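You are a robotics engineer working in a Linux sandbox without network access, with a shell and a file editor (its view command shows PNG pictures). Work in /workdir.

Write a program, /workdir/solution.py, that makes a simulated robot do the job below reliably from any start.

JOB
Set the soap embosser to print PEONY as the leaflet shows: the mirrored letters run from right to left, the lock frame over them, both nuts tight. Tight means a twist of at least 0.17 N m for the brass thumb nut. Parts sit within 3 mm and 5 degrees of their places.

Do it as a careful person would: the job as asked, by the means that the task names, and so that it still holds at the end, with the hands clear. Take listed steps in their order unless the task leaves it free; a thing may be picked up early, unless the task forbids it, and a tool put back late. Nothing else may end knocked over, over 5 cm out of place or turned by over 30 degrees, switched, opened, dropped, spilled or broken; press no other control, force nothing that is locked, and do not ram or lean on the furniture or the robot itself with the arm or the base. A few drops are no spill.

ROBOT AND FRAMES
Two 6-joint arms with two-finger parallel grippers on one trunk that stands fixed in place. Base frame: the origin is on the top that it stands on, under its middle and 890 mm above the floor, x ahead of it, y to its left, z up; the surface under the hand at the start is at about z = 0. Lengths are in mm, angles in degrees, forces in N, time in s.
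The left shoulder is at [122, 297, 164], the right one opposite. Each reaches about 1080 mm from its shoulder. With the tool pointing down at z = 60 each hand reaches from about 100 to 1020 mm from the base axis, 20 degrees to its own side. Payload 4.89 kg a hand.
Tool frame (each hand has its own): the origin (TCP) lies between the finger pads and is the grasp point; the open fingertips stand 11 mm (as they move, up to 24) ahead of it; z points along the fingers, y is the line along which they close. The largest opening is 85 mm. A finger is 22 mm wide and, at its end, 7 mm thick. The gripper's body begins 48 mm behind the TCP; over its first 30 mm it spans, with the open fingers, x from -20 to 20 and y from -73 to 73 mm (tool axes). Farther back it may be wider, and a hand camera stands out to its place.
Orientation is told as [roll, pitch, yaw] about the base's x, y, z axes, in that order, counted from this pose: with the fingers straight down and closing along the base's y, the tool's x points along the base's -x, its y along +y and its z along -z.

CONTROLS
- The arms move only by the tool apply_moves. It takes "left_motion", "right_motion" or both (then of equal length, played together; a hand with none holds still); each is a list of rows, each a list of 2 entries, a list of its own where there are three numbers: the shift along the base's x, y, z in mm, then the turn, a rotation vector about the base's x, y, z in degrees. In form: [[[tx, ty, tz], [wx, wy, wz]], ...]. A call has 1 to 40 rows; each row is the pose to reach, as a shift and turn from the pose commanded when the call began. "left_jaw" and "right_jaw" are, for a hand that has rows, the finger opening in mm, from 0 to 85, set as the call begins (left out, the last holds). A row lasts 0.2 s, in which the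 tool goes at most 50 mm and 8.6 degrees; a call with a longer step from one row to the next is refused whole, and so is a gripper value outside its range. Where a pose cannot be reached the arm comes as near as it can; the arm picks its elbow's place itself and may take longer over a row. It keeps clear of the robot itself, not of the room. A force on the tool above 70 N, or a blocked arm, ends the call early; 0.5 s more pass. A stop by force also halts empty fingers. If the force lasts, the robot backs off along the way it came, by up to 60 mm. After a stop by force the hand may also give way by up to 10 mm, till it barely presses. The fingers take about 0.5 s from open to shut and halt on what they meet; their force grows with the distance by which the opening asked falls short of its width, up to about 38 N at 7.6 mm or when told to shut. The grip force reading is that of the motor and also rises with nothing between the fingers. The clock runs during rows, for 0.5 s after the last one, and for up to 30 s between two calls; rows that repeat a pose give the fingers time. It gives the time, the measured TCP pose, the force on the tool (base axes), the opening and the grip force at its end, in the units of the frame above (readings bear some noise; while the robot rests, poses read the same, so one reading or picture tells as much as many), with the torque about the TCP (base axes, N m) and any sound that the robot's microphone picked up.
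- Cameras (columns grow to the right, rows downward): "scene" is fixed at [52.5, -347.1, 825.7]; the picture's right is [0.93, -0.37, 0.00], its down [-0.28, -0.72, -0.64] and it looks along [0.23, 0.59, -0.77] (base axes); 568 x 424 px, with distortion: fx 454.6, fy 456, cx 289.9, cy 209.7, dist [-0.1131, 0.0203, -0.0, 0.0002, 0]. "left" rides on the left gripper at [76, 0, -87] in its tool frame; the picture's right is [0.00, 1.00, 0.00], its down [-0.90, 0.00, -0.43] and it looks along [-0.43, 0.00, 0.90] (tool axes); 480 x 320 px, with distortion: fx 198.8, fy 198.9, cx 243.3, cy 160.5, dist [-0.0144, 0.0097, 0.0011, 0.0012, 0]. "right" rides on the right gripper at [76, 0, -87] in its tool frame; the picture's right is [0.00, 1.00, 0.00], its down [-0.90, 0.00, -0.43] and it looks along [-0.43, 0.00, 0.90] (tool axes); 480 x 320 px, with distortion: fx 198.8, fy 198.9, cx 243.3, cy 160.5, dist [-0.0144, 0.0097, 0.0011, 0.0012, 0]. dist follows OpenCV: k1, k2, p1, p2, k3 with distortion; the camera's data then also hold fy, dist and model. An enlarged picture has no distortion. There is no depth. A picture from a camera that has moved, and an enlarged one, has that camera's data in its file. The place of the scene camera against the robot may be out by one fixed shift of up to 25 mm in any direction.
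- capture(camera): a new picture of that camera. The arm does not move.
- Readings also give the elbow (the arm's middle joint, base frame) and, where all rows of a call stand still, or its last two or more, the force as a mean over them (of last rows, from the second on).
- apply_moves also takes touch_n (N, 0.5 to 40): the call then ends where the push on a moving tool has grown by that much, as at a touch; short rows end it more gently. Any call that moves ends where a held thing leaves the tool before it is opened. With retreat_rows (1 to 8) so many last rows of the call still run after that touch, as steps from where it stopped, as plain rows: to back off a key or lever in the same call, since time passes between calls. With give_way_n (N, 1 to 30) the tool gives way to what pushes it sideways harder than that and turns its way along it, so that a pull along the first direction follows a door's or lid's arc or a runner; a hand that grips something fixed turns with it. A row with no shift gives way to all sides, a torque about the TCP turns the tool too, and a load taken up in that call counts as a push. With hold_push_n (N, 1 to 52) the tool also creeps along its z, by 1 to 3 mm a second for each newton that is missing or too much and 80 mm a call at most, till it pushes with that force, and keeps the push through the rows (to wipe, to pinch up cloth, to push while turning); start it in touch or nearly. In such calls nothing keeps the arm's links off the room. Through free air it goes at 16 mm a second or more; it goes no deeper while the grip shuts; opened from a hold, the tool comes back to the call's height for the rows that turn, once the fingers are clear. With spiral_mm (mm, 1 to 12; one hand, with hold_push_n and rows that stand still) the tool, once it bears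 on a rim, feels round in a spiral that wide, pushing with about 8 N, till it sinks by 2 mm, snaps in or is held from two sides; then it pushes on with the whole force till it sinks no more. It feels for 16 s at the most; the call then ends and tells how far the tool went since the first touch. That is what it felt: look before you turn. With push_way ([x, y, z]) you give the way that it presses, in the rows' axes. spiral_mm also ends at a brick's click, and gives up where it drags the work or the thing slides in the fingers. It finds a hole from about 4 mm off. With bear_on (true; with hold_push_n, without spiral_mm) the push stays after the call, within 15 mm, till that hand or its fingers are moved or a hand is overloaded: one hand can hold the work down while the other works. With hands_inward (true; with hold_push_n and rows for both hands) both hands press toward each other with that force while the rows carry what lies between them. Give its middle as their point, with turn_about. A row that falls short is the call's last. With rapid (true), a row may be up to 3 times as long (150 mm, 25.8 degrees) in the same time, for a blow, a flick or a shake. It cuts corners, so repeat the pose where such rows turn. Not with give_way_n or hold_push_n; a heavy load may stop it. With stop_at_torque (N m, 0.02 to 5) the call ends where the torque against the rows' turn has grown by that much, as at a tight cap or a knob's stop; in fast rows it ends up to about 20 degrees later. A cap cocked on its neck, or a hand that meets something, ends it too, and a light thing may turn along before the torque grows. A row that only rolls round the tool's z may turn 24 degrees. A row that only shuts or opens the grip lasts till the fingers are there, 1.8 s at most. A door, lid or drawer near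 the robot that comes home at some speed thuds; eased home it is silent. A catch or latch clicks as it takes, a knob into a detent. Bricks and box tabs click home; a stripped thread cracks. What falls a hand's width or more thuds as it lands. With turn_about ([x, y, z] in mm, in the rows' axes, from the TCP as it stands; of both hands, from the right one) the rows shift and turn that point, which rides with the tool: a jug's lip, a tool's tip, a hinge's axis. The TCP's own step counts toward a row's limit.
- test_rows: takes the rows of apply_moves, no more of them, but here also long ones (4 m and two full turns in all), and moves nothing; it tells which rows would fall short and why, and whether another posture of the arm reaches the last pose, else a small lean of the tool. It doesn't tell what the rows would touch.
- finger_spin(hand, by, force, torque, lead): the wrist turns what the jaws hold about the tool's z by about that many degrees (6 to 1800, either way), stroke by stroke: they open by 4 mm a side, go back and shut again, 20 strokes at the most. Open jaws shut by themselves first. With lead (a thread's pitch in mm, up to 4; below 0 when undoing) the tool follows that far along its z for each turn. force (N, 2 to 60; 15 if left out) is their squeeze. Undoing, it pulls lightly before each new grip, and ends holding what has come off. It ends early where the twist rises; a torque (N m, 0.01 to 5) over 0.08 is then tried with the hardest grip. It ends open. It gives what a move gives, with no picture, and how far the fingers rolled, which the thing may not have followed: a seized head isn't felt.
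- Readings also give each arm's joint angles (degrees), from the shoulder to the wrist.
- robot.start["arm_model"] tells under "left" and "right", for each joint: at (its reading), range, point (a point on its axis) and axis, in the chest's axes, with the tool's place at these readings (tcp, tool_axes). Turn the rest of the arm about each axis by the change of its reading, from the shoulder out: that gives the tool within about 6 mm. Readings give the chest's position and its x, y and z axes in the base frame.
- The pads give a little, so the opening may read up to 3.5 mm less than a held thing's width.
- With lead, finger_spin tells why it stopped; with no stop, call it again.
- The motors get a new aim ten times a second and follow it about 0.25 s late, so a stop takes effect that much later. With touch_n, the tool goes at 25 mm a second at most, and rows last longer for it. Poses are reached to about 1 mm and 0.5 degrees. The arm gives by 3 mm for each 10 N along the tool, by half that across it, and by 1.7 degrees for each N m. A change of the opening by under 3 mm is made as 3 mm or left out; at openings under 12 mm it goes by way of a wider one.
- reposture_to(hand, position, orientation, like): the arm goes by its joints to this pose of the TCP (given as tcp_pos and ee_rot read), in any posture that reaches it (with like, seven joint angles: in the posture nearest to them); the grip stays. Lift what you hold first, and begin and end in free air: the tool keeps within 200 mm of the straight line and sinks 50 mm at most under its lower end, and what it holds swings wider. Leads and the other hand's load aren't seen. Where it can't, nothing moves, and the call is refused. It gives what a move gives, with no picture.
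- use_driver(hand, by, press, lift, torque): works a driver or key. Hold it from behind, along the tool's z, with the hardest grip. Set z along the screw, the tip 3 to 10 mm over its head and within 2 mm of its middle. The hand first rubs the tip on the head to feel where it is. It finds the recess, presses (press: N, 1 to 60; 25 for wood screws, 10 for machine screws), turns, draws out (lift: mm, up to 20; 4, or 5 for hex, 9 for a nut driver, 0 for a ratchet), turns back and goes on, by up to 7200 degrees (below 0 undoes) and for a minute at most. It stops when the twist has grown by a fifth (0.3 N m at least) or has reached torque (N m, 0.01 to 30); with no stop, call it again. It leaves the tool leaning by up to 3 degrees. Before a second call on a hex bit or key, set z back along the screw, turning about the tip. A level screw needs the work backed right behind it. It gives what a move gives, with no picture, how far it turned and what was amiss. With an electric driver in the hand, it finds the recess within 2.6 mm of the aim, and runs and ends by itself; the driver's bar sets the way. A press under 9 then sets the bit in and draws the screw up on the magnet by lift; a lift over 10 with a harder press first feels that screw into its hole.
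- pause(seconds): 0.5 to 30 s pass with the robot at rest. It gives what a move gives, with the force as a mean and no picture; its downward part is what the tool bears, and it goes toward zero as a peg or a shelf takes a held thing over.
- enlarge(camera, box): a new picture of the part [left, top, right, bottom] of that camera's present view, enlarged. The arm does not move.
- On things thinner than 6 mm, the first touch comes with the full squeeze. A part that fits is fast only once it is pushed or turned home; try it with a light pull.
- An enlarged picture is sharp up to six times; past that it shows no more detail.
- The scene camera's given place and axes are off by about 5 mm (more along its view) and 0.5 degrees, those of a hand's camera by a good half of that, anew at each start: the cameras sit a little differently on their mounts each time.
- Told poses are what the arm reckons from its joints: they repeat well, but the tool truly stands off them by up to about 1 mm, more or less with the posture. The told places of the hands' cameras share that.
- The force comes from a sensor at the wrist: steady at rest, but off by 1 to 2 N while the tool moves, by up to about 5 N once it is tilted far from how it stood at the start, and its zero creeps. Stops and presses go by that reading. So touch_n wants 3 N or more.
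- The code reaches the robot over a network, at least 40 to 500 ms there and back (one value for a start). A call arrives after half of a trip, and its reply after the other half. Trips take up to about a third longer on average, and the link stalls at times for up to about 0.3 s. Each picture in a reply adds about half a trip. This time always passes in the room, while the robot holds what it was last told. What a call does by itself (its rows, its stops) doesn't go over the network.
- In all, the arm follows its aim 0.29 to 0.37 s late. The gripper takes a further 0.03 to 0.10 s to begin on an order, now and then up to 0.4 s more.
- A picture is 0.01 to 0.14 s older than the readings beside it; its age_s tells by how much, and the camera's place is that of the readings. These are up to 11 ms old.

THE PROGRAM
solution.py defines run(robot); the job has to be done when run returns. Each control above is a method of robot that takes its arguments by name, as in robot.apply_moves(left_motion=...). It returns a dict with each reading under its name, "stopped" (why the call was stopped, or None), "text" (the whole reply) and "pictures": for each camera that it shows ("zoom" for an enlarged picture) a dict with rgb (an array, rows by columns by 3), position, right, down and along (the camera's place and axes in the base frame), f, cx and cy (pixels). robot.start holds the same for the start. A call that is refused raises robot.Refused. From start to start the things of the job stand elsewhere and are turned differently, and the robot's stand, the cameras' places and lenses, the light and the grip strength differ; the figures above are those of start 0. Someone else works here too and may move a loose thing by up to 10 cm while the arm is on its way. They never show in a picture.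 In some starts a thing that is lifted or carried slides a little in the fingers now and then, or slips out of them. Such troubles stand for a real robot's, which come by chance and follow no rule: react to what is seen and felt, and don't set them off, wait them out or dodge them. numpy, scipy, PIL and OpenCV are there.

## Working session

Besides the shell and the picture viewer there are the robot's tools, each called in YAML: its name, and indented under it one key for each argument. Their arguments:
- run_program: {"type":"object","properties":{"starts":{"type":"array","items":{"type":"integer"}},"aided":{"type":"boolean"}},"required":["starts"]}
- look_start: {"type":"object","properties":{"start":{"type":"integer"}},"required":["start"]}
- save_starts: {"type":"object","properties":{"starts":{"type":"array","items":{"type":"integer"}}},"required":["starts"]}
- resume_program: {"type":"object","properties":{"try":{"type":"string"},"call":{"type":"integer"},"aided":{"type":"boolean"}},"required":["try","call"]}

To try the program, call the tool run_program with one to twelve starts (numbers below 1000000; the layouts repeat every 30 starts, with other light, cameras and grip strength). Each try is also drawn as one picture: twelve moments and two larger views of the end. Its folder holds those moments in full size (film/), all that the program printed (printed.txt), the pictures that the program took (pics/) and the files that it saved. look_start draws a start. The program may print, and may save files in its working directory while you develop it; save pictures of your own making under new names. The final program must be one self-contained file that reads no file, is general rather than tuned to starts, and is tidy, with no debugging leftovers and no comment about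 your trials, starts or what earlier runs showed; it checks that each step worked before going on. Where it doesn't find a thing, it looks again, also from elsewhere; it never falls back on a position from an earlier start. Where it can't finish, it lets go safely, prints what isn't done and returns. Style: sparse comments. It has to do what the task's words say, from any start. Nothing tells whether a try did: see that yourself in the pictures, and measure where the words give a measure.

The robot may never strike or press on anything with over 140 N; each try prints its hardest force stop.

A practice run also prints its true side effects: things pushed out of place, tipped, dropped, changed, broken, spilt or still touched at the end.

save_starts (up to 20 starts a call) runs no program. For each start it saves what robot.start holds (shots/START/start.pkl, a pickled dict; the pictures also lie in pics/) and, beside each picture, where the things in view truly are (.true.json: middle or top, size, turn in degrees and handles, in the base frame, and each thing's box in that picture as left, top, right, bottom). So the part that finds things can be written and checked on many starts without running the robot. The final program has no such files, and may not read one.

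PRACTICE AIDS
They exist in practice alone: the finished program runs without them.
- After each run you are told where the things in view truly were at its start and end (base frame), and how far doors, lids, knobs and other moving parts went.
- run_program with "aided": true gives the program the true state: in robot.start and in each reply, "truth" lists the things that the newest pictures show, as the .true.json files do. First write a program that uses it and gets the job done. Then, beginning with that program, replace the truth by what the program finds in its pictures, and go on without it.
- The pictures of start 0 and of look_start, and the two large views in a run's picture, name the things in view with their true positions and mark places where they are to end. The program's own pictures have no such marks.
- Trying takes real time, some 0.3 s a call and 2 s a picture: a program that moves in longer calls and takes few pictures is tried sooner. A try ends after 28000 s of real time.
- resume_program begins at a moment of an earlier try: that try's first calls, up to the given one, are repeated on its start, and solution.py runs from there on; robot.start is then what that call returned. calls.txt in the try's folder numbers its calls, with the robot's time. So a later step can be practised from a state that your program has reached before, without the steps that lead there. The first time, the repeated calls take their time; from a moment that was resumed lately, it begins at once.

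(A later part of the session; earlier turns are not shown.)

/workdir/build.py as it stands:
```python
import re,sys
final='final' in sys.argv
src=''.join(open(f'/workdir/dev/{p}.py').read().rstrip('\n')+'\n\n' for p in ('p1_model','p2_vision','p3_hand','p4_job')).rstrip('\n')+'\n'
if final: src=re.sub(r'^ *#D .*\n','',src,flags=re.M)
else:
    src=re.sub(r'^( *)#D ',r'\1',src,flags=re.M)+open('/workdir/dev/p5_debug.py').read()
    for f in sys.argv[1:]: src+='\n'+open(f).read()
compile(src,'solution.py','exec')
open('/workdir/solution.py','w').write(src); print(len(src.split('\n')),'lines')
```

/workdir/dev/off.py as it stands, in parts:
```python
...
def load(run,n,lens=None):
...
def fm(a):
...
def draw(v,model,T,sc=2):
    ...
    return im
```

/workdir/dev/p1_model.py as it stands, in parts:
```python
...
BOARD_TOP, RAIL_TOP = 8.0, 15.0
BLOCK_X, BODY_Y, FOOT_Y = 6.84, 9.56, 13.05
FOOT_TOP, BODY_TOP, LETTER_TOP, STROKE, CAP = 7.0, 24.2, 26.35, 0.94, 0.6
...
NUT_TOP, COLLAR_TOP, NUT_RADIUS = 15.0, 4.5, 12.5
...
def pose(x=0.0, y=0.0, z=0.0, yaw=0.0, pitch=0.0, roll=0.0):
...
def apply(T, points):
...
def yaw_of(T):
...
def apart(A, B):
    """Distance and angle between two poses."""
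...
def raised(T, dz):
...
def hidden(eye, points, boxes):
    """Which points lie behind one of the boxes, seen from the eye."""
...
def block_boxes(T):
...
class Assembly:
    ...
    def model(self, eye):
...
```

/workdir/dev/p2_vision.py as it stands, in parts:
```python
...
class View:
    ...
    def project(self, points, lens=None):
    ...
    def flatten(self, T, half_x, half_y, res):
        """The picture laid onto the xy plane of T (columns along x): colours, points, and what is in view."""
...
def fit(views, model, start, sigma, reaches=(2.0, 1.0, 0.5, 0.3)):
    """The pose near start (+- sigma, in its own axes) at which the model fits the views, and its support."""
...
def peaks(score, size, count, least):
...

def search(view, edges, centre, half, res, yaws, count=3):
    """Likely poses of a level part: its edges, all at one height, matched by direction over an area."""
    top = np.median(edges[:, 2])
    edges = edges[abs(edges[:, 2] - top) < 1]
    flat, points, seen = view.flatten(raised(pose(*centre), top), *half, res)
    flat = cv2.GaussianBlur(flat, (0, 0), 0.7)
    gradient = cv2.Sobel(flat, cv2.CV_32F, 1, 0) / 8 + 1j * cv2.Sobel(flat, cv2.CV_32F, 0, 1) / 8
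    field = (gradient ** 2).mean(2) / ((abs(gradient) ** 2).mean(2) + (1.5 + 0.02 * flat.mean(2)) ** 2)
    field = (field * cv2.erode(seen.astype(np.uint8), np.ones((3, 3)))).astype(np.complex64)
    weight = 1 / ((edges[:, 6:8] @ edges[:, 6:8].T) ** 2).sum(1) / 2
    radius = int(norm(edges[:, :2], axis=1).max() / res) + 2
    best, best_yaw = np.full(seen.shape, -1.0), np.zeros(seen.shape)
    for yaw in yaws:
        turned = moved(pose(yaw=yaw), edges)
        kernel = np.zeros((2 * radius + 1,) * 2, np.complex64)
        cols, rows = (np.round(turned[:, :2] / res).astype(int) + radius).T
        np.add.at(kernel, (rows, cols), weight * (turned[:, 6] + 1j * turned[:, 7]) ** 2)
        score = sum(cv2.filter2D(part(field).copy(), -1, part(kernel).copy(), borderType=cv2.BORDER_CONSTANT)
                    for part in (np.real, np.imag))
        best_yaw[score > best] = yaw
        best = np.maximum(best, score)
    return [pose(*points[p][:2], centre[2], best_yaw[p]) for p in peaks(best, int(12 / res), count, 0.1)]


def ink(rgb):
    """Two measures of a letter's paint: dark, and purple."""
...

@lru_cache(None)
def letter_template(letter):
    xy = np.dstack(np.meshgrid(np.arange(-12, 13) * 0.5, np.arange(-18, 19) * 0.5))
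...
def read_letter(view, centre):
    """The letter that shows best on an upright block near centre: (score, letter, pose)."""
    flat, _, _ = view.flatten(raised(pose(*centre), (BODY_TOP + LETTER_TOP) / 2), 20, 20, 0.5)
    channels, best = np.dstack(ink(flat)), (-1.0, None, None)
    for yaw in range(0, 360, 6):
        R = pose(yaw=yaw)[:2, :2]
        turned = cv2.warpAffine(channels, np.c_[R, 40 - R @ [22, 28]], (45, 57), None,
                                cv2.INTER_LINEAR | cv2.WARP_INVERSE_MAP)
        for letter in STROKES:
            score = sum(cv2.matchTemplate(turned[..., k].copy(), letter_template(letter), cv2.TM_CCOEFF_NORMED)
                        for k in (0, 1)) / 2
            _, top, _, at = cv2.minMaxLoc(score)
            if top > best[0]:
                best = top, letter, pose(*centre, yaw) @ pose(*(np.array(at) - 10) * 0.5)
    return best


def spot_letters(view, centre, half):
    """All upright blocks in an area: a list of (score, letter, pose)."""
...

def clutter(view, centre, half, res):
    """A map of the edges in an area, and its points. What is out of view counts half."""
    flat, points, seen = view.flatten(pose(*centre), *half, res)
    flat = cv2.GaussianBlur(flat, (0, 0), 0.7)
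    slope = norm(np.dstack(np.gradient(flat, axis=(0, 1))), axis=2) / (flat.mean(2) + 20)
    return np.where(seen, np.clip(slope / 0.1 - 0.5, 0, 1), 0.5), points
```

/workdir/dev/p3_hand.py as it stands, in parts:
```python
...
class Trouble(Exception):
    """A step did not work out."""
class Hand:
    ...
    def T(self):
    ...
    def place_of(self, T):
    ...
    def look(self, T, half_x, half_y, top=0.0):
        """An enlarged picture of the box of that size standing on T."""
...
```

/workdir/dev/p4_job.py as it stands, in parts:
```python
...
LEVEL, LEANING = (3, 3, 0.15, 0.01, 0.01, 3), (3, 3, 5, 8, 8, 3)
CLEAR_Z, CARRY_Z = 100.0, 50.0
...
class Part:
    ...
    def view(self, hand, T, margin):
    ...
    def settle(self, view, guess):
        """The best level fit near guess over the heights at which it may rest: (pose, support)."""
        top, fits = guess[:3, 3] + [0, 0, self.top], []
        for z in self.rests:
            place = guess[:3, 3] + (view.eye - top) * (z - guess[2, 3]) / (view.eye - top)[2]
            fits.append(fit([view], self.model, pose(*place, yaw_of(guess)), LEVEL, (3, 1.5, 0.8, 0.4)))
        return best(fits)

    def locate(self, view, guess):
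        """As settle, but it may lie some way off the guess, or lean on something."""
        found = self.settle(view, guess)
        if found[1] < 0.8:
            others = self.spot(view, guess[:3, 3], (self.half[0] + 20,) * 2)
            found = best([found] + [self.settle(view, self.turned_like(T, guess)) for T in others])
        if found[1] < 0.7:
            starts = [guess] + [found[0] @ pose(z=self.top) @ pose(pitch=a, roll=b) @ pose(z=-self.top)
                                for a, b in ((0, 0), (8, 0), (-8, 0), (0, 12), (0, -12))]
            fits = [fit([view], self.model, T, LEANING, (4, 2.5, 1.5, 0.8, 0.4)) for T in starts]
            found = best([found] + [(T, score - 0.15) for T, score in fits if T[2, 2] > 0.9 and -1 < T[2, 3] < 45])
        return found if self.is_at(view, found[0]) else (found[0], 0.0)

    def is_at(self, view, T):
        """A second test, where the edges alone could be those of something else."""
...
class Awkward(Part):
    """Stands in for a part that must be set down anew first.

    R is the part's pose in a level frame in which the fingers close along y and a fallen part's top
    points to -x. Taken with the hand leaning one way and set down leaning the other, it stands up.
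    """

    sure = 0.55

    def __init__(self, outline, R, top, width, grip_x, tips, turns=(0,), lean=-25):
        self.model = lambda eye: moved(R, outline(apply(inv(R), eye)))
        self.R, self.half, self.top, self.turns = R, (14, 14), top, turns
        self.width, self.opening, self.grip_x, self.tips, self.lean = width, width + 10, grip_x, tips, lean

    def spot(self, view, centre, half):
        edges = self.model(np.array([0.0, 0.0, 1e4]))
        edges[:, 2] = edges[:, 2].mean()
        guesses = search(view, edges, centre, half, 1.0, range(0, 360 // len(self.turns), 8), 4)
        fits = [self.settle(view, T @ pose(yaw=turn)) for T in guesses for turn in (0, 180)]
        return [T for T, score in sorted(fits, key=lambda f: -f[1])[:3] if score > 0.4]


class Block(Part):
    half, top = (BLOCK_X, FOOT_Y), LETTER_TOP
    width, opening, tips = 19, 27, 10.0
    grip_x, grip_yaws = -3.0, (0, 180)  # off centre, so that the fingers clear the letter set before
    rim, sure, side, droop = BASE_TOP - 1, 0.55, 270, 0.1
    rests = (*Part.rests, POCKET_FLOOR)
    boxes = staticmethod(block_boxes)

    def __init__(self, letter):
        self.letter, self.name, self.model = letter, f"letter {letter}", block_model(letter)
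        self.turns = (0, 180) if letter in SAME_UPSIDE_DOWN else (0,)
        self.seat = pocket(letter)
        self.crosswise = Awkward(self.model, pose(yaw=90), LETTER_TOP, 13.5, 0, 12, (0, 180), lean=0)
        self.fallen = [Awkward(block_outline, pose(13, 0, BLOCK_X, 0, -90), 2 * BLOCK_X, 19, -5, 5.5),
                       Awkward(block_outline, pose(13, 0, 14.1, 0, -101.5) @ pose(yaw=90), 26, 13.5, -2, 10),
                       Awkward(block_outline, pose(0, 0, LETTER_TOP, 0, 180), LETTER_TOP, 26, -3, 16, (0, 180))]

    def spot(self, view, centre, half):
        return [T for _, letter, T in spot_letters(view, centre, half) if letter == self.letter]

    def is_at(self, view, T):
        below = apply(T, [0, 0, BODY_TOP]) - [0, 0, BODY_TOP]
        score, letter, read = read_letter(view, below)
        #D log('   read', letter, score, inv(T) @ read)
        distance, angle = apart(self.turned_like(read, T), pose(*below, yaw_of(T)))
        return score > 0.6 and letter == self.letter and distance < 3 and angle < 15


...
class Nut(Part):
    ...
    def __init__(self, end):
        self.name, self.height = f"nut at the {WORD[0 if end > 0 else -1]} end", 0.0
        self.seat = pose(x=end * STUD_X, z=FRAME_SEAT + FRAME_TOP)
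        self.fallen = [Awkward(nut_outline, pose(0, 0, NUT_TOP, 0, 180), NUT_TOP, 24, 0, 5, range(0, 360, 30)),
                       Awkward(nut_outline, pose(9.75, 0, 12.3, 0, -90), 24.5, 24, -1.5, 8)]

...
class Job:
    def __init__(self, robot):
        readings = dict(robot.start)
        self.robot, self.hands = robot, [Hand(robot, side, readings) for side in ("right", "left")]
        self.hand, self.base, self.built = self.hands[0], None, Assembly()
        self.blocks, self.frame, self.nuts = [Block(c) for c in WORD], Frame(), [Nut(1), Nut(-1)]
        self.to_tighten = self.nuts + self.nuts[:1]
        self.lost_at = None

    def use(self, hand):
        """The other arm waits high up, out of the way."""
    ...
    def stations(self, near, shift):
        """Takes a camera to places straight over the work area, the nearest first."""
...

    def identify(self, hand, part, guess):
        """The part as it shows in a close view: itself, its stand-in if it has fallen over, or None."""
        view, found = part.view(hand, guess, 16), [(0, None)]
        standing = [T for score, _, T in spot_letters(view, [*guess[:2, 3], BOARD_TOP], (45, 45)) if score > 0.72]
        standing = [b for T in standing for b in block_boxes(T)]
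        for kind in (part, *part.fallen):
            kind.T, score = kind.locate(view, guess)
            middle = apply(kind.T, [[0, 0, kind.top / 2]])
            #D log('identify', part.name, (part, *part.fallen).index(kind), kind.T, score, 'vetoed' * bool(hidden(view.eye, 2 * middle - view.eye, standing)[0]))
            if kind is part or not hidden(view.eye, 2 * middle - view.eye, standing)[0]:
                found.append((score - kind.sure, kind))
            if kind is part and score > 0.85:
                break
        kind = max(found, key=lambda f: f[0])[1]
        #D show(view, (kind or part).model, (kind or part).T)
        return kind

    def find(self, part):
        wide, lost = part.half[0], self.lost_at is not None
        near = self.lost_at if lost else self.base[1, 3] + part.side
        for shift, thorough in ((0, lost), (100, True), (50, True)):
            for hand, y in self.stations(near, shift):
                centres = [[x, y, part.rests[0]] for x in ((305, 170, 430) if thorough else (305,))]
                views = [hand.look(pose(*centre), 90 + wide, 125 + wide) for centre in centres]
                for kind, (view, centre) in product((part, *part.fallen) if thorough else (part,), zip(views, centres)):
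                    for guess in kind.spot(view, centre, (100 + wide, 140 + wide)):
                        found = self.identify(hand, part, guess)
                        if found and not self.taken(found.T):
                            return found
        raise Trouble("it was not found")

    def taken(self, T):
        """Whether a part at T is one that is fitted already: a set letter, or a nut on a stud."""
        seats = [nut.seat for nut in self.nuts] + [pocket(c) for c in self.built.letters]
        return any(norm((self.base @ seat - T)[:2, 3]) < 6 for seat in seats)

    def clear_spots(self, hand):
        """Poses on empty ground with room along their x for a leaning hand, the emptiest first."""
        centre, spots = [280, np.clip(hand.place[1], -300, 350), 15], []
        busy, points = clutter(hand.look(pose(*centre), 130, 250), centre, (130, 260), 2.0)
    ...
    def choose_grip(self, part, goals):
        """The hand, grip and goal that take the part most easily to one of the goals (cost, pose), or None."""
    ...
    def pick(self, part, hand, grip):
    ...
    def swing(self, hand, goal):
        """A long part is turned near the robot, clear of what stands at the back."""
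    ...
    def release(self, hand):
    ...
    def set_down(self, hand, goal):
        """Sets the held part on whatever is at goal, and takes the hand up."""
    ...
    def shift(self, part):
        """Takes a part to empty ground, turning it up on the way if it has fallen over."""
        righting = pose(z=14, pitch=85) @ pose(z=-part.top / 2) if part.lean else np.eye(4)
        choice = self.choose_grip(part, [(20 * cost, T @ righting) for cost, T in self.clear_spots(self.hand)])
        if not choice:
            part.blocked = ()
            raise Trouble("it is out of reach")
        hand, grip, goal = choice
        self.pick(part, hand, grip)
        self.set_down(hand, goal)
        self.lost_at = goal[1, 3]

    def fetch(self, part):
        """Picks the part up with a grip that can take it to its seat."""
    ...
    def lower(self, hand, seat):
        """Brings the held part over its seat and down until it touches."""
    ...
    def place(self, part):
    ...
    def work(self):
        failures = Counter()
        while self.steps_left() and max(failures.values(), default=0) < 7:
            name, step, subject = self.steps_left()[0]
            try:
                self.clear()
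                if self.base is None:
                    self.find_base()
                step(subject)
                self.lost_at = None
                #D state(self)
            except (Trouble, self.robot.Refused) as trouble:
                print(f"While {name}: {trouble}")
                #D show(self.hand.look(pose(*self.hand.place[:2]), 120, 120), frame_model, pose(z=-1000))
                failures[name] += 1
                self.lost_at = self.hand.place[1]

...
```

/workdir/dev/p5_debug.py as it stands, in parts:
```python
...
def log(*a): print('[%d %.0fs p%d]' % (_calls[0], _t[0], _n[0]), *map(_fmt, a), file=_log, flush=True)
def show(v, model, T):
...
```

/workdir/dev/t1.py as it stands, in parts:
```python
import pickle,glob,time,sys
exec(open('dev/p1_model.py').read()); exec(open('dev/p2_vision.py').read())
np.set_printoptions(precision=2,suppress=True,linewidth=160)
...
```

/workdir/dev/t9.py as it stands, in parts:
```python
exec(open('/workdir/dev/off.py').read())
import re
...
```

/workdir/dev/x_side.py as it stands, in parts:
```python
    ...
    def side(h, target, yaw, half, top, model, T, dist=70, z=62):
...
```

View /workdir/pics/m.png

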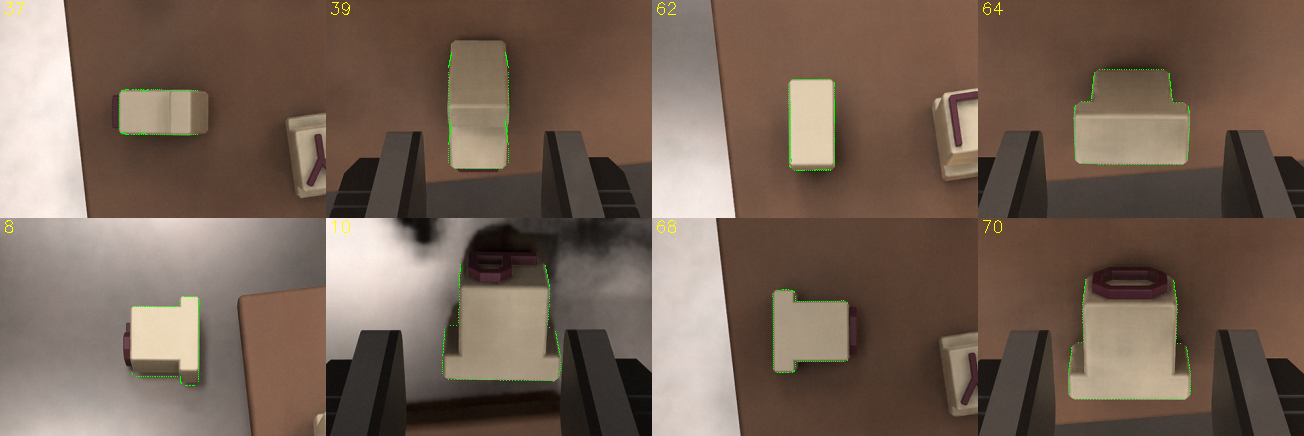

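```bash
cd /workdir && cat > /tmp/a.py <<'E'
exec(open('/workdir/dev/off.py').read())
def things(view, centre, half, count=14):
    flat, points, seen = view.flatten(raised(pose(*centre), 10), *half, 1.0)
    dy, dx = np.gradient(cv2.GaussianBlur(flat, (0, 0), 0.7), axis=(0, 1))
    field = ((dx + 1j * dy) ** 2).mean(2) / ((dx ** 2 + dy ** 2).mean(2) + (1.5 + 0.04 * flat.mean(2)) ** 2)
    field *= cv2.erode(seen.astype(np.uint8), np.ones((5, 5)))
    total, a, b = (cv2.GaussianBlur(f, (0, 0), 11) for f in (abs(field), field.real.copy(), field.imag.copy()))
    score = total - np.hypot(a, b)
    return [(points[p], score[p]) for p in peaks(score, 17, count, 0.015)], score
cases=[(5,(237.5,106.7),0),(29,(339,175),1),(40,(278,262),2),(49,(336,178),0),(55,(274,166),2),(65,(339,173),0),(84,(268,-175),3)]
ims=[]
for n,xy,k in cases:
    v=load('029',n); c=v.p['asked'][0][:3,3]
    th,sc=things(v,c,(107,147),30)
    d=[norm(p[:2]-xy) for p,s in th]; i=int(np.argmin(d))
    standing=[b for s,_,T in spot_letters(v,c,(107,147)) if s>0.72 for b in block_boxes(T)]
    free=[j for j,(p,s) in enumerate(th) if not hidden(v.eye,2*p[None]-v.eye,standing)[0]]
    print(n,len(th),'rank',i,'free rank',free.index(i) if i in free else None,'of',len(free),'dist %.1f'%d[i],'score %.3f'%th[i][1],'top %.3f'%th[0][1], len(standing)//2)
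    ims.append(np.clip(sc/0.25*255,0,255).astype(np.uint8))
cv2.imwrite('pics/m.png',np.hstack(ims)[::2,::2])
E
python /tmp/a.py
```

```text
5 11 rank 2 free rank 0 of 8 dist 11.7 score 0.347 top 0.362 3
29 10 rank 6 free rank 1 of 4 dist 7.5 score 0.313 top 0.408 6
40 10 rank 8 free rank 2 of 4 dist 16.9 score 0.228 top 0.512 6
49 11 rank 3 free rank 0 of 6 dist 1.0 score 0.319 top 0.419 5
55 11 rank 6 free rank 3 of 8 dist 12.2 score 0.267 top 0.329 3
65 10 rank 2 free rank 0 of 5 dist 1.0 score 0.331 top 0.420 5
84 14 rank 4 free rank 2 of 12 dist 3.0 score 0.422 top 0.562 2
```

```bash
cd /workdir && python - <<'E'
p='dev/p2_vision.py'; s=open(p).read()
def rep(a,b):
    global s
    assert s.count(a)==1,(s.count(a),a); s=s.replace(a,b)
rep('''def search(view, edges, centre, half, res, yaws, count=3):''','''def edge_field(view, T, half, res, floor):
    """Edges on the xy plane of T as complex numbers of length up to 1 and twice their angle; and the points."""
    flat, points, seen = view.flatten(T, *half, res)
    flat = cv2.GaussianBlur(flat, (0, 0), 0.7)
    gradient = cv2.Sobel(flat, cv2.CV_32F, 1, 0) / 8 + 1j * cv2.Sobel(flat, cv2.CV_32F, 0, 1) / 8
    field = (gradient ** 2).mean(2) / ((abs(gradient) ** 2).mean(2) + (1.5 + floor * flat.mean(2)) ** 2)
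    return (field * cv2.erode(seen.astype(np.uint8), np.ones((3, 3)))).astype(np.complex64), points


def search(view, edges, centre, half, res, yaws, count=3):''')
rep('''    flat, points, seen = view.flatten(raised(pose(*centre), top), *half, res)
    flat = cv2.GaussianBlur(flat, (0, 0), 0.7)
    gradient = cv2.Sobel(flat, cv2.CV_32F, 1, 0) / 8 + 1j * cv2.Sobel(flat, cv2.CV_32F, 0, 1) / 8
    field = (gradient ** 2).mean(2) / ((abs(gradient) ** 2).mean(2) + (1.5 + 0.02 * flat.mean(2)) ** 2)
    field = (field * cv2.erode(seen.astype(np.uint8), np.ones((3, 3)))).astype(np.complex64)
    weight''','''    field, points = edge_field(view, raised(pose(*centre), top), half, res, 0.02)
    weight''')
rep('''    best, best_yaw = np.full(seen.shape, -1.0), np.zeros(seen.shape)''','''    top_score, top_yaw = np.full(field.shape, -1.0), np.zeros(field.shape)''')
rep('''        best_yaw[score > best] = yaw
        best = np.maximum(best, score)
    return [pose(*points[p][:2], centre[2], best_yaw[p]) for p in peaks(best, int(12 / res), count, 0.1)]
''','''        top_yaw[score > top_score] = yaw
        top_score = np.maximum(top_score, score)
    return [pose(*points[p][:2], centre[2], top_yaw[p]) for p in peaks(top_score, int(12 / res), count, 0.1)]
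''')
rep('''    channels, best = np.dstack(ink(flat)), (-1.0, None, None)''','''    channels, found = np.dstack(ink(flat)), (-1.0, None, None)''')
rep('''            if top > best[0]:
                best = top, letter, pose(*centre, yaw) @ pose(*(np.array(at) - 10) * 0.5)
    return best
''','''            if top > found[0]:
                found = top, letter, pose(*centre, yaw) @ pose(*(np.array(at) - 10) * 0.5)
    return found
''')
rep('''def clutter(view, centre, half, res):''','''def behind_letters(view, centre, half):
    """A test of whether the line of sight to a point meets one of the upright blocks in an area."""
    boxes = [b for score, _, T in spot_letters(view, centre, half) if score > 0.72 for b in block_boxes(T)]
    return lambda point: hidden(view.eye, 2 * np.array([point]) - view.eye, boxes)[0]


def spot_things(view, centre, half):
    """Places with edges in all directions, as a small thing has, other than upright blocks."""
    field, points = edge_field(view, raised(pose(*centre), 10), half, 1.0, 0.04)
    total, a, b = (cv2.GaussianBlur(part(field).copy(), (0, 0), 11) for part in (np.abs, np.real, np.imag))
    letter_at = behind_letters(view, centre, half)
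    return [pose(*points[p][:2], centre[2]) for p in peaks(total - np.hypot(a, b), 17, 16, 0.09)
            if not letter_at(points[p])]


def clutter(view, centre, half, res):''')
open(p,'w').write(s)

p='dev/p4_job.py'; s=open(p).read()
rep('''            fits.append(fit([view], self.model, pose(*place, yaw_of(guess)), LEVEL, (3, 1.5, 0.8, 0.4)))
        return best(fits)
''','''            fits.append(fit([view], self.model, pose(*place, yaw_of(guess)), LEVEL, (3, 1.5, 0.8, 0.4)))
        return self.checked(view, *best(fits))
''')
rep('''            found = best([found] + [(T, score - 0.15) for T, score in fits if T[2, 2] > 0.9 and -1 < T[2, 3] < 45])
        return found if self.is_at(view, found[0]) else (found[0], 0.0)

''','''            T, score = best((T, score * (T[2, 2] > 0.9 and -1 < T[2, 3] < 45)) for T, score in fits)
            found = best([found, self.checked(view, T, score - 0.15)])
        return found

    def checked(self, view, T, score):
        return T, score if score > 0.4 and self.is_at(view, T) else 0.0

''')
rep('''    sure = 0.55

    def __init__(self, outline''','''    sure = 0.7

    def __init__(self, outline''')
rep('''class Block(Part):''','''class Lying(Awkward):
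    """A block on its side. Its outline leaves open at which end the letter is; the paint tells."""

    def is_at(self, view, T):
        block = T @ self.R
        letter_end = apply(inv(block), view.eye)[2] > LETTER_TOP / 2
        z = (BODY_TOP + LETTER_TOP) / 2 if letter_end else -1
        painted = ink(view.flatten(block @ pose(z=z), 5.5, 8, 0.5)[0])[1] > 0.16
        return (painted.mean() > 0.1) == letter_end


class Block(Part):''')
rep('''        self.fallen = [Awkward(block_outline, pose(13, 0, BLOCK_X, 0, -90), 2 * BLOCK_X, 19, -5, 5.5),
                       Awkward(block_outline, pose(13, 0, 14.1''','''        self.fallen = [Lying(block_outline, pose(13, 0, BLOCK_X, 0, -90), 2 * BLOCK_X, 19, -5, 5.5),
                       Lying(block_outline, pose(13, 0, 14.1''')
i=s.index('    def identify(self'); k=s.index('    def taken(self')
s=s[:i]+'''    def identify(self, hand, part, guess):
        """The part as it shows in a close view: itself, its stand-in if it has fallen over, or None."""
        view = part.view(hand, guess, 22)
        part.T, score = part.locate(view, guess)
        #D log('identify', part.name, 0, part.T, score)
        found = [(0, None), (score - part.sure, part)]
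        if score < 0.8 and part.fallen:
            letter_at = behind_letters(view, [*guess[:2, 3], BOARD_TOP], (45, 45))
            for kind in part.fallen:
                kind.T, score = kind.locate(view, guess)
                #D log('identify', part.name, 1 + part.fallen.index(kind), kind.T, score, 'vetoed' * bool(letter_at(apply(kind.T, [0, 0, kind.top / 2]))))
                tried = sum(apart(kind.T, T)[0] < 15 for T in self.dead_ends)
                if tried < 2 and not letter_at(apply(kind.T, [0, 0, kind.top / 2])):
                    found.append((score - kind.sure, kind))
        kind = max(found, key=lambda f: f[0])[1]
        #D show(view, (kind or part).model, (kind or part).T)
        return kind

    def find(self, part):
        """Looks where the part was lost or is likely to be, then ever farther off and more thoroughly."""
        wide, lost = part.half[0], self.lost_at is not None
        near = self.lost_at if lost else self.base[:2, 3] + [0, part.side]
        for shift, thorough in ((0, lost), (100, True), (50, True)):
            for hand, y in self.stations(near[1], shift):
                guesses, others = [], []
                for x in (305, 170, 430) if thorough else (305,):
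                    centre = [x, y, part.rests[0]]
                    view = hand.look(pose(*centre), 90 + wide, 125 + wide)
                    guesses += part.spot(view, centre, (100 + wide, 140 + wide))
                    if thorough and part.fallen:
                        others += spot_things(view, centre, (85, 130))
                for guess in guesses + sorted(others, key=lambda T: norm(T[:2, 3] - near))[:12]:
                    found = self.identify(hand, part, guess)
                    if found and not self.taken(found.T):
                        return found
        self.dead_ends = []
        raise Trouble("it was not found")

'''+s[k:]
rep('''        self.lost_at = None

    def use''','''        self.lost_at, self.dead_ends = None, []

    def use''')
rep('''        choice = self.choose_grip(part, [(20 * cost''','''        self.dead_ends.append(part.T)
        choice = self.choose_grip(part, [(20 * cost''')
rep('''        self.pick(part, hand, grip)
        self.set_down(hand, goal)
        self.lost_at = goal[1, 3]
''','''        self.pick(part, hand, grip)
        self.dead_ends.pop()
        self.set_down(hand, goal)
        self.lost_at = goal[:2, 3]
''')
rep('''self.lost_at = self.hand.place[1]''','''self.lost_at = self.hand.place[:2]''')
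open(p,'w').write(s)
E
cat > /tmp/a.py <<'E'
exec(open('/workdir/dev/off.py').read())
b=Block('E'); nut=Nut(1)
def test(run,n,part,g):
    v=load(run,n); t=time.time(); guess=pose(*g,8)
    print(n,' | '.join('%d %s %.2f'%(i,fm(T).replace('.00','').replace(' -0 ',' 0 '),s) for i,k in enumerate((part,*part.fallen)) for T,s in [k.locate(v,guess)] if s>0.45),'%.1fs'%(time.time()-t))
for n,g in ((37,(335,168)),(39,(339,176)),(62,(280,175)),(8,(230,100)),(10,(237,107)),(68,(345,180)),(70,(339,173)),(43,(263,398)),(40,(270,275))): test('029',n,b,g)
test('029',84,nut,(266,-172)); test('029',85,nut,(266,-172)); test('029',87,nut,(257,-265))
for n in (5,29,40,55,84):
    v=load('029',n); print(n,[T[:2,3].round().tolist() for T in spot_things(v,v.p['asked'][0][:3,3],(85,130))])
E
python /tmp/a.py
```

```text
37 2 <338.97 174.19 7.99 | 89.89 0 0> 0.90 | 3 <338.95 180.16 9.09 | -0.18 0.14 12.27> 0.74 4.0s
39 2 <339.36 173.62 8.01 | 90 0 0> 0.89 | 3 <339.36 179.09 8 | 0.04 0 0> 0.78 4.9s
62 1 <267.16 163.97 0 | 0.72 0 0> 0.46 | 2 <266.70 166.04 0.01 | 0.34 0 -0> 0.82 | 3 <273.83 166.70 8.01 | -89.60 0 -0> 0.84 3.2s
8 1 <240.94 105.78 8.01 | 90.36 0 -0> 0.86 | 3 <243.10 104.79 8.01 | -0.85 0 -0> 0.53 3.4s
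10 1 <237.47 106.67 -0.07 | 89.20 0 -0> 0.90 | 2 <231.19 105.84 4.98 | 8.74 10.95 7.15> 0.49 | 3 <238.83 83.28 20.06 | -5.10 0 0> 0.57 4.4s
68 1 <338.86 173.47 7.90 | -89.86 0 -0> 0.91 3.4s
70 1 <339.43 173.37 8.06 | -89.56 0 0> 0.95 | 2 <343.45 176.30 8 | -79.45 0 -0> 0.51 | 3 <338.84 174.32 8.16 | -86.90 6.44 -4.08> 0.54 3.7s
43 1 <263.41 397.22 8 | 2.89 0 0> 0.51 | 2 <244.19 401.60 -0.02 | -85.53 0 -0> 0.66 | 3 <266.29 388.13 29.93 | 1.43 13.89 12.39> 0.76 5.6s
40 1 <273.62 263.25 0 | 92.78 0 0> 0.52 | 2 <270.18 261.20 -0.72 | 91.18 -4.09 13.36> 0.76 | 3 <278.51 262.24 7.96 | 1.64 0 -0> 0.93 4.1s
84  2.0s
85 2 <274.07 -176.01 0 | 89.99 0 0> 0.73 2.0s
87 0 <257.36 -265.41 8.01 | 0 0 -0> 0.96 | 1 <255.95 -267.10 7.98 | -0.99 0 0> 0.48 1.5s
5 [[246.0, 113.0], [361.0, 98.0], [348.0, 5.0]]
29 [[339.0, 164.0], [339.0, 184.0], [267.0, 129.0], [234.0, 138.0]]
40 [[271.0, 384.0], [274.0, 279.0], [277.0, 245.0]]
55 [[277.0, 251.0], [273.0, 283.0], [286.0, 168.0], [258.0, 305.0], [234.0, 136.0], [272.0, 128.0]]
84 [[272.0, -46.0], [358.0, -203.0], [380.0, -167.0], [272.0, -175.0], [258.0, -264.0], [367.0, -232.0], [337.0, -230.0], [348.0, -275.0], [369.0, -52.0]]
```

```bash
cd /workdir && cat > /tmp/a.py <<'E'
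exec(open('/workdir/dev/off.py').read())
nut=Nut(1); k=nut.fallen[1]; ims=[]
for run,n,T0 in (('029',84,pose(269,-176,0,90)),('029',85,pose(269,-176,0,90)),('026',47,None),('026',49,None)):
    v=load(run,n)
    if T0 is None:
        print(n,v.p.get('fit') is not None and fm(v.p['fit'])); continue
    edges=k.model(np.array([0,0,1e4])); edges[:,2]=edges[:,2].mean()
    print([fm(T) for T in search(v,edges,[266,-172,8],(34,34),1.0,range(0,360,8),4)])
    T,s=k.settle(v,T0); print(fm(T),s)
    im=draw(v,k.model,T,5); u=(v.project(T[:3,3])*5).astype(int); ims.append(im[max(0,u[1]-170):u[1]+170,u[0]-170:u[0]+170][:300])
cv2.imwrite('pics/m.png',np.hstack(ims))
E
python /tmp/a.py; grep -A40 "===== d" runs/026*/log.txt | grep -E "identify.* 2 |hover" | cut -c1-120; grep -E "identify nut" runs/029*/log.txt | awk '$NF>0.6 && $(NF-7)!=0' | cut -c1-120 | tail -5
```

```text
['<282.00 -175.00 8.00 | 176.00 0.00 0.00>', '<267.00 -175.00 8.00 | 0.00 0.00 0.00>', '<254.00 -171.00 8.00 | -16.00 0.00 0.00>', '<272.00 -187.00 8.00 | 96.00 0.00 0.00>']
<271.59 -175.68 8.00 | 89.13 0.00 0.00> 0.8448137366091638
['<282.00 -175.00 8.00 | 176.00 0.00 0.00>', '<267.00 -175.00 8.00 | -8.00 0.00 0.00>', '<276.00 -176.00 8.00 | 96.00 0.00 0.00>', '<254.00 -171.00 8.00 | -16.00 0.00 0.00>']
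<271.65 -175.65 8.00 | 89.22 0.00 0.00> 0.8926772502653525
47 <186.03 5.71 0.03 | 89.54 -0.00 -0.00>
49 <186.67 6.31 2.05 | 90.75 -1.28 0.17>
[100 326s p37] identify nut at the P end 2 <297.98 -311.17 20.00 | 2.38 0.00 0.00> 0.25
[104 341s p39] hover <295.48 -309.61 8.06 | -0.67 -0.00 -0.00> 0.96
[117 373s p41] identify nut at the P end 2 <261.79 -259.72 20.00 | -0.38 -0.00 -0.00> 0.27
[120 384s p43] hover <257.70 -266.09 8.04 | 180.00 -0.00 -0.00> 0.96
[133 414s p45] identify nut at the P end 2 <237.55 -79.73 0.00 | -1.97 -0.00 -0.00> 0.28
[135 414s p47] identify nut at the P end 2 <186.03 5.71 0.03 | 89.54 -0.00 -0.00> 0.72
[138 428s p49] hover <186.67 6.31 2.05 | 90.75 -1.28 0.17> 0.72
[151 464s p51] identify nut at the P end 2 <219.97 96.93 20.00 | 0.08 -0.00 -0.00> 0.38
[544 1194s p343] identify nut at the P end 2 <351.68 224.41 -0.03 | -82.02 -0.00 0.00> 0.76 vetoed
[545 1194s p344] identify nut at the P end 0 <345.53 268.11 20.00 | -86.08 -0.00 -0.00> 0.19 vetoed
[545 1194s p344] identify nut at the P end 1 <346.40 269.65 7.99 | -86.00 0.00 0.00> 0.22 vetoed
[545 1194s p344] identify nut at the P end 2 <347.13 267.62 20.01 | 94.85 0.00 0.00> 0.51 vetoed
[552 1244s p350] identify nut at the P end 2 <267.07 385.16 -0.00 | -88.94 0.00 0.00> 0.61 
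```

View /workdir/pics/m.png

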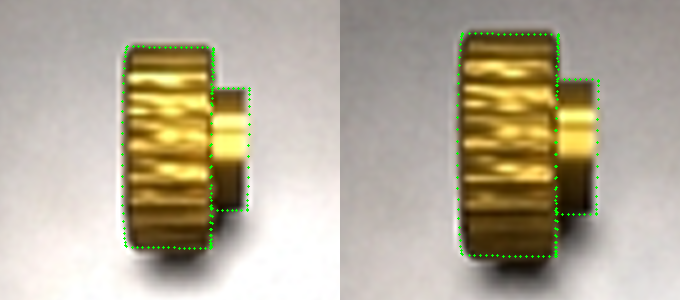

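```bash
cd /workdir && python - <<'E'
def rep(a,b):
    global s
    assert s.count(a)==1,(s.count(a),a); s=s.replace(a,b)
p='dev/p2_vision.py'; s=open(p).read()
rep('''@lru_cache(None)
def letter_template''','''def brass(rgb):
    return ((rgb[..., 1] - rgb[..., 2]) / (rgb.sum(-1) + 30) > 0.14).astype(np.float32)


@lru_cache(None)
def letter_template''')
open(p,'w').write(s)
p='dev/p4_job.py'; s=open(p).read()
rep('''        if found[1] < 0.7:
            starts''','''        if found[1] < 0.7 and not self.lean:
            starts''')
rep('''class Block(Part):''','''class Toppled(Awkward):
    """A nut on its side or its head. The knurl misleads a search by edges, so its colour is used."""

    sure = 0.6

    def spot(self, view, centre, half):
        flat, points, _ = view.flatten(raised(pose(*centre), 10), *half, 1.0)
        blobs = peaks(cv2.GaussianBlur(brass(flat), (0, 0), 7), 21, 2, 0.4)
        return [pose(*points[p][:2], centre[2], yaw) for p in blobs for yaw in range(0, 360 // len(self.turns), 20)]

    def is_at(self, view, T):
        return brass(view.flatten(raised(T, self.top / 2), 6, 6, 1.0)[0]).mean() > 0.4


class Block(Part):''')
rep('''        self.fallen = [Awkward(nut_outline, pose(0, 0, NUT_TOP, 0, 180), NUT_TOP, 24, 0, 5, range(0, 360, 30)),
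                       Awkward(nut_outline,''','''        self.fallen = [Toppled(nut_outline, pose(0, 0, NUT_TOP, 0, 180), NUT_TOP, 24, 0, 5, range(0, 360, 30)),
                       Toppled(nut_outline,''')
rep('''                tried = sum(apart(kind.T, T)[0] < 15 for T in self.dead_ends)
                if tried < 2 and not letter_at''','''                tried = any(other is kind and apart(kind.T, T)[0] < 15 for other, T in self.dead_ends)
                if not tried and not letter_at''')
rep('''self.dead_ends.append(part.T)''','''self.dead_ends.append((part, part.T))''')
open(p,'w').write(s)
E
cat > /tmp/a.py <<'E'
exec(open('/workdir/dev/off.py').read())
b=Block('E'); nut=Nut(1)
def test(run,n,part,g):
    v=load(run,n); t=time.time(); guess=pose(*g,8)
    print(n,' | '.join('%d %s %.2f'%(i,fm(T).replace('.00','').replace(' -0 ',' 0 '),s) for i,k in enumerate((part,*part.fallen)) for T,s in [k.locate(v,guess)] if s>0.45),'%.1fs'%(time.time()-t))
for n,g in ((37,(335,168)),(62,(280,175)),(43,(263,398)),(40,(270,275))): test('029',n,b,g)
test('029',84,nut,(266,-172)); test('029',85,nut,(260,-182)); test('029',87,nut,(257,-265)); test('026',47,nut,(190,0)); test('026',49,nut,(186,6))
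E
python /tmp/a.py; python build.py dev/x_res.py
```

```text
37 2 <338.97 174.19 7.99 | 89.89 0 0> 0.90 | 3 <338.99 175.21 7.98 | -0.12 0 0> 0.62 3.6s
62 1 <267.16 163.97 0 | 0.72 0 0> 0.46 | 2 <266.70 166.04 0.01 | 0.34 0 -0> 0.82 | 3 <273.83 166.70 8.01 | -89.60 0 -0> 0.84 3.0s
43 1 <263.41 397.22 8 | 2.89 0 0> 0.51 | 2 <244.19 401.60 -0.02 | -85.53 0 -0> 0.66 | 3 <265.01 396.22 7.99 | 1.64 0 0> 0.56 5.0s
40 1 <273.62 263.25 0 | 92.78 0 0> 0.52 | 2 <274.68 261.20 -0.01 | 91.88 0 0> 0.52 | 3 <278.51 262.24 7.96 | 1.64 0 -0> 0.93 3.9s
84 2 <271.50 -175.69 8 | 88.24 0 0> 0.84 1.9s
85 2 <271.50 -175.81 8 | 87.97 0 0> 0.76 1.9s
87 0 <257.36 -265.41 8.01 | 0 0 -0> 0.96 | 1 <255.94 -267.11 7.97 | -10.31 0 0> 0.48 | 2 <261.68 -260.18 19.98 | -161.87 0 0> 0.46 1.7s
47 2 <186.06 5.76 0.02 | 88.92 0 -0> 0.78 2.0s
49 0 <186.87 2.59 8.02 | -0.14 0 0> 0.45 | 1 <187.19 4.32 8.01 | 0.11 0 0> 0.46 | 2 <186.94 7.18 0.04 | 92.28 0 0> 0.69 2.3s
1404 lines
```

```bash
cd /workdir && cat > dev/x_drop.py <<'E'
_carry=Job.carry; _dropped=set()
def _carry2(self, hand):
    part=hand.part
    rng=np.random.default_rng(int(abs(self.base[0,3])//3)+7*len(_dropped))
    if part.name not in _dropped:
        _dropped.add(part.name)
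        if rng.random()<(1 if part.half[0]>10 else 0.6):
            seat=self.base@part.seat; goal=raised(seat,CARRY_Z-seat[2,3])@inv(hand.held)
            a,b=hand.place,hand.place_of(goal); s=1-rng.random()**1.5*0.4
            p=a+s*(b-a); p[:2]+=rng.normal(0,8,2)
            self.swing(hand,pose(*p)); log('DROP',part.name,inv(self.base)@hand.T@hand.held)
            self.release(hand); v=hand.look(pose(*hand.place[:2]),80,80)
            for t in v.rec['truth'] or []:
                if norm(np.array(t['centre'][:2])-hand.place[:2])<60 and part.name[:8].lower().replace('nut at t','nut') in t['name']: log('   TRUTH',t['name'],apply(inv(self.base),t['centre']).round(),t.get('tilt'),t.get('foot_top_z'))
            raise Trouble('dropped on purpose')
    return _carry(self,hand)
Job.carry=_carry2
E
python build.py dev/x_drop.py
```

```text
1394 lines
```

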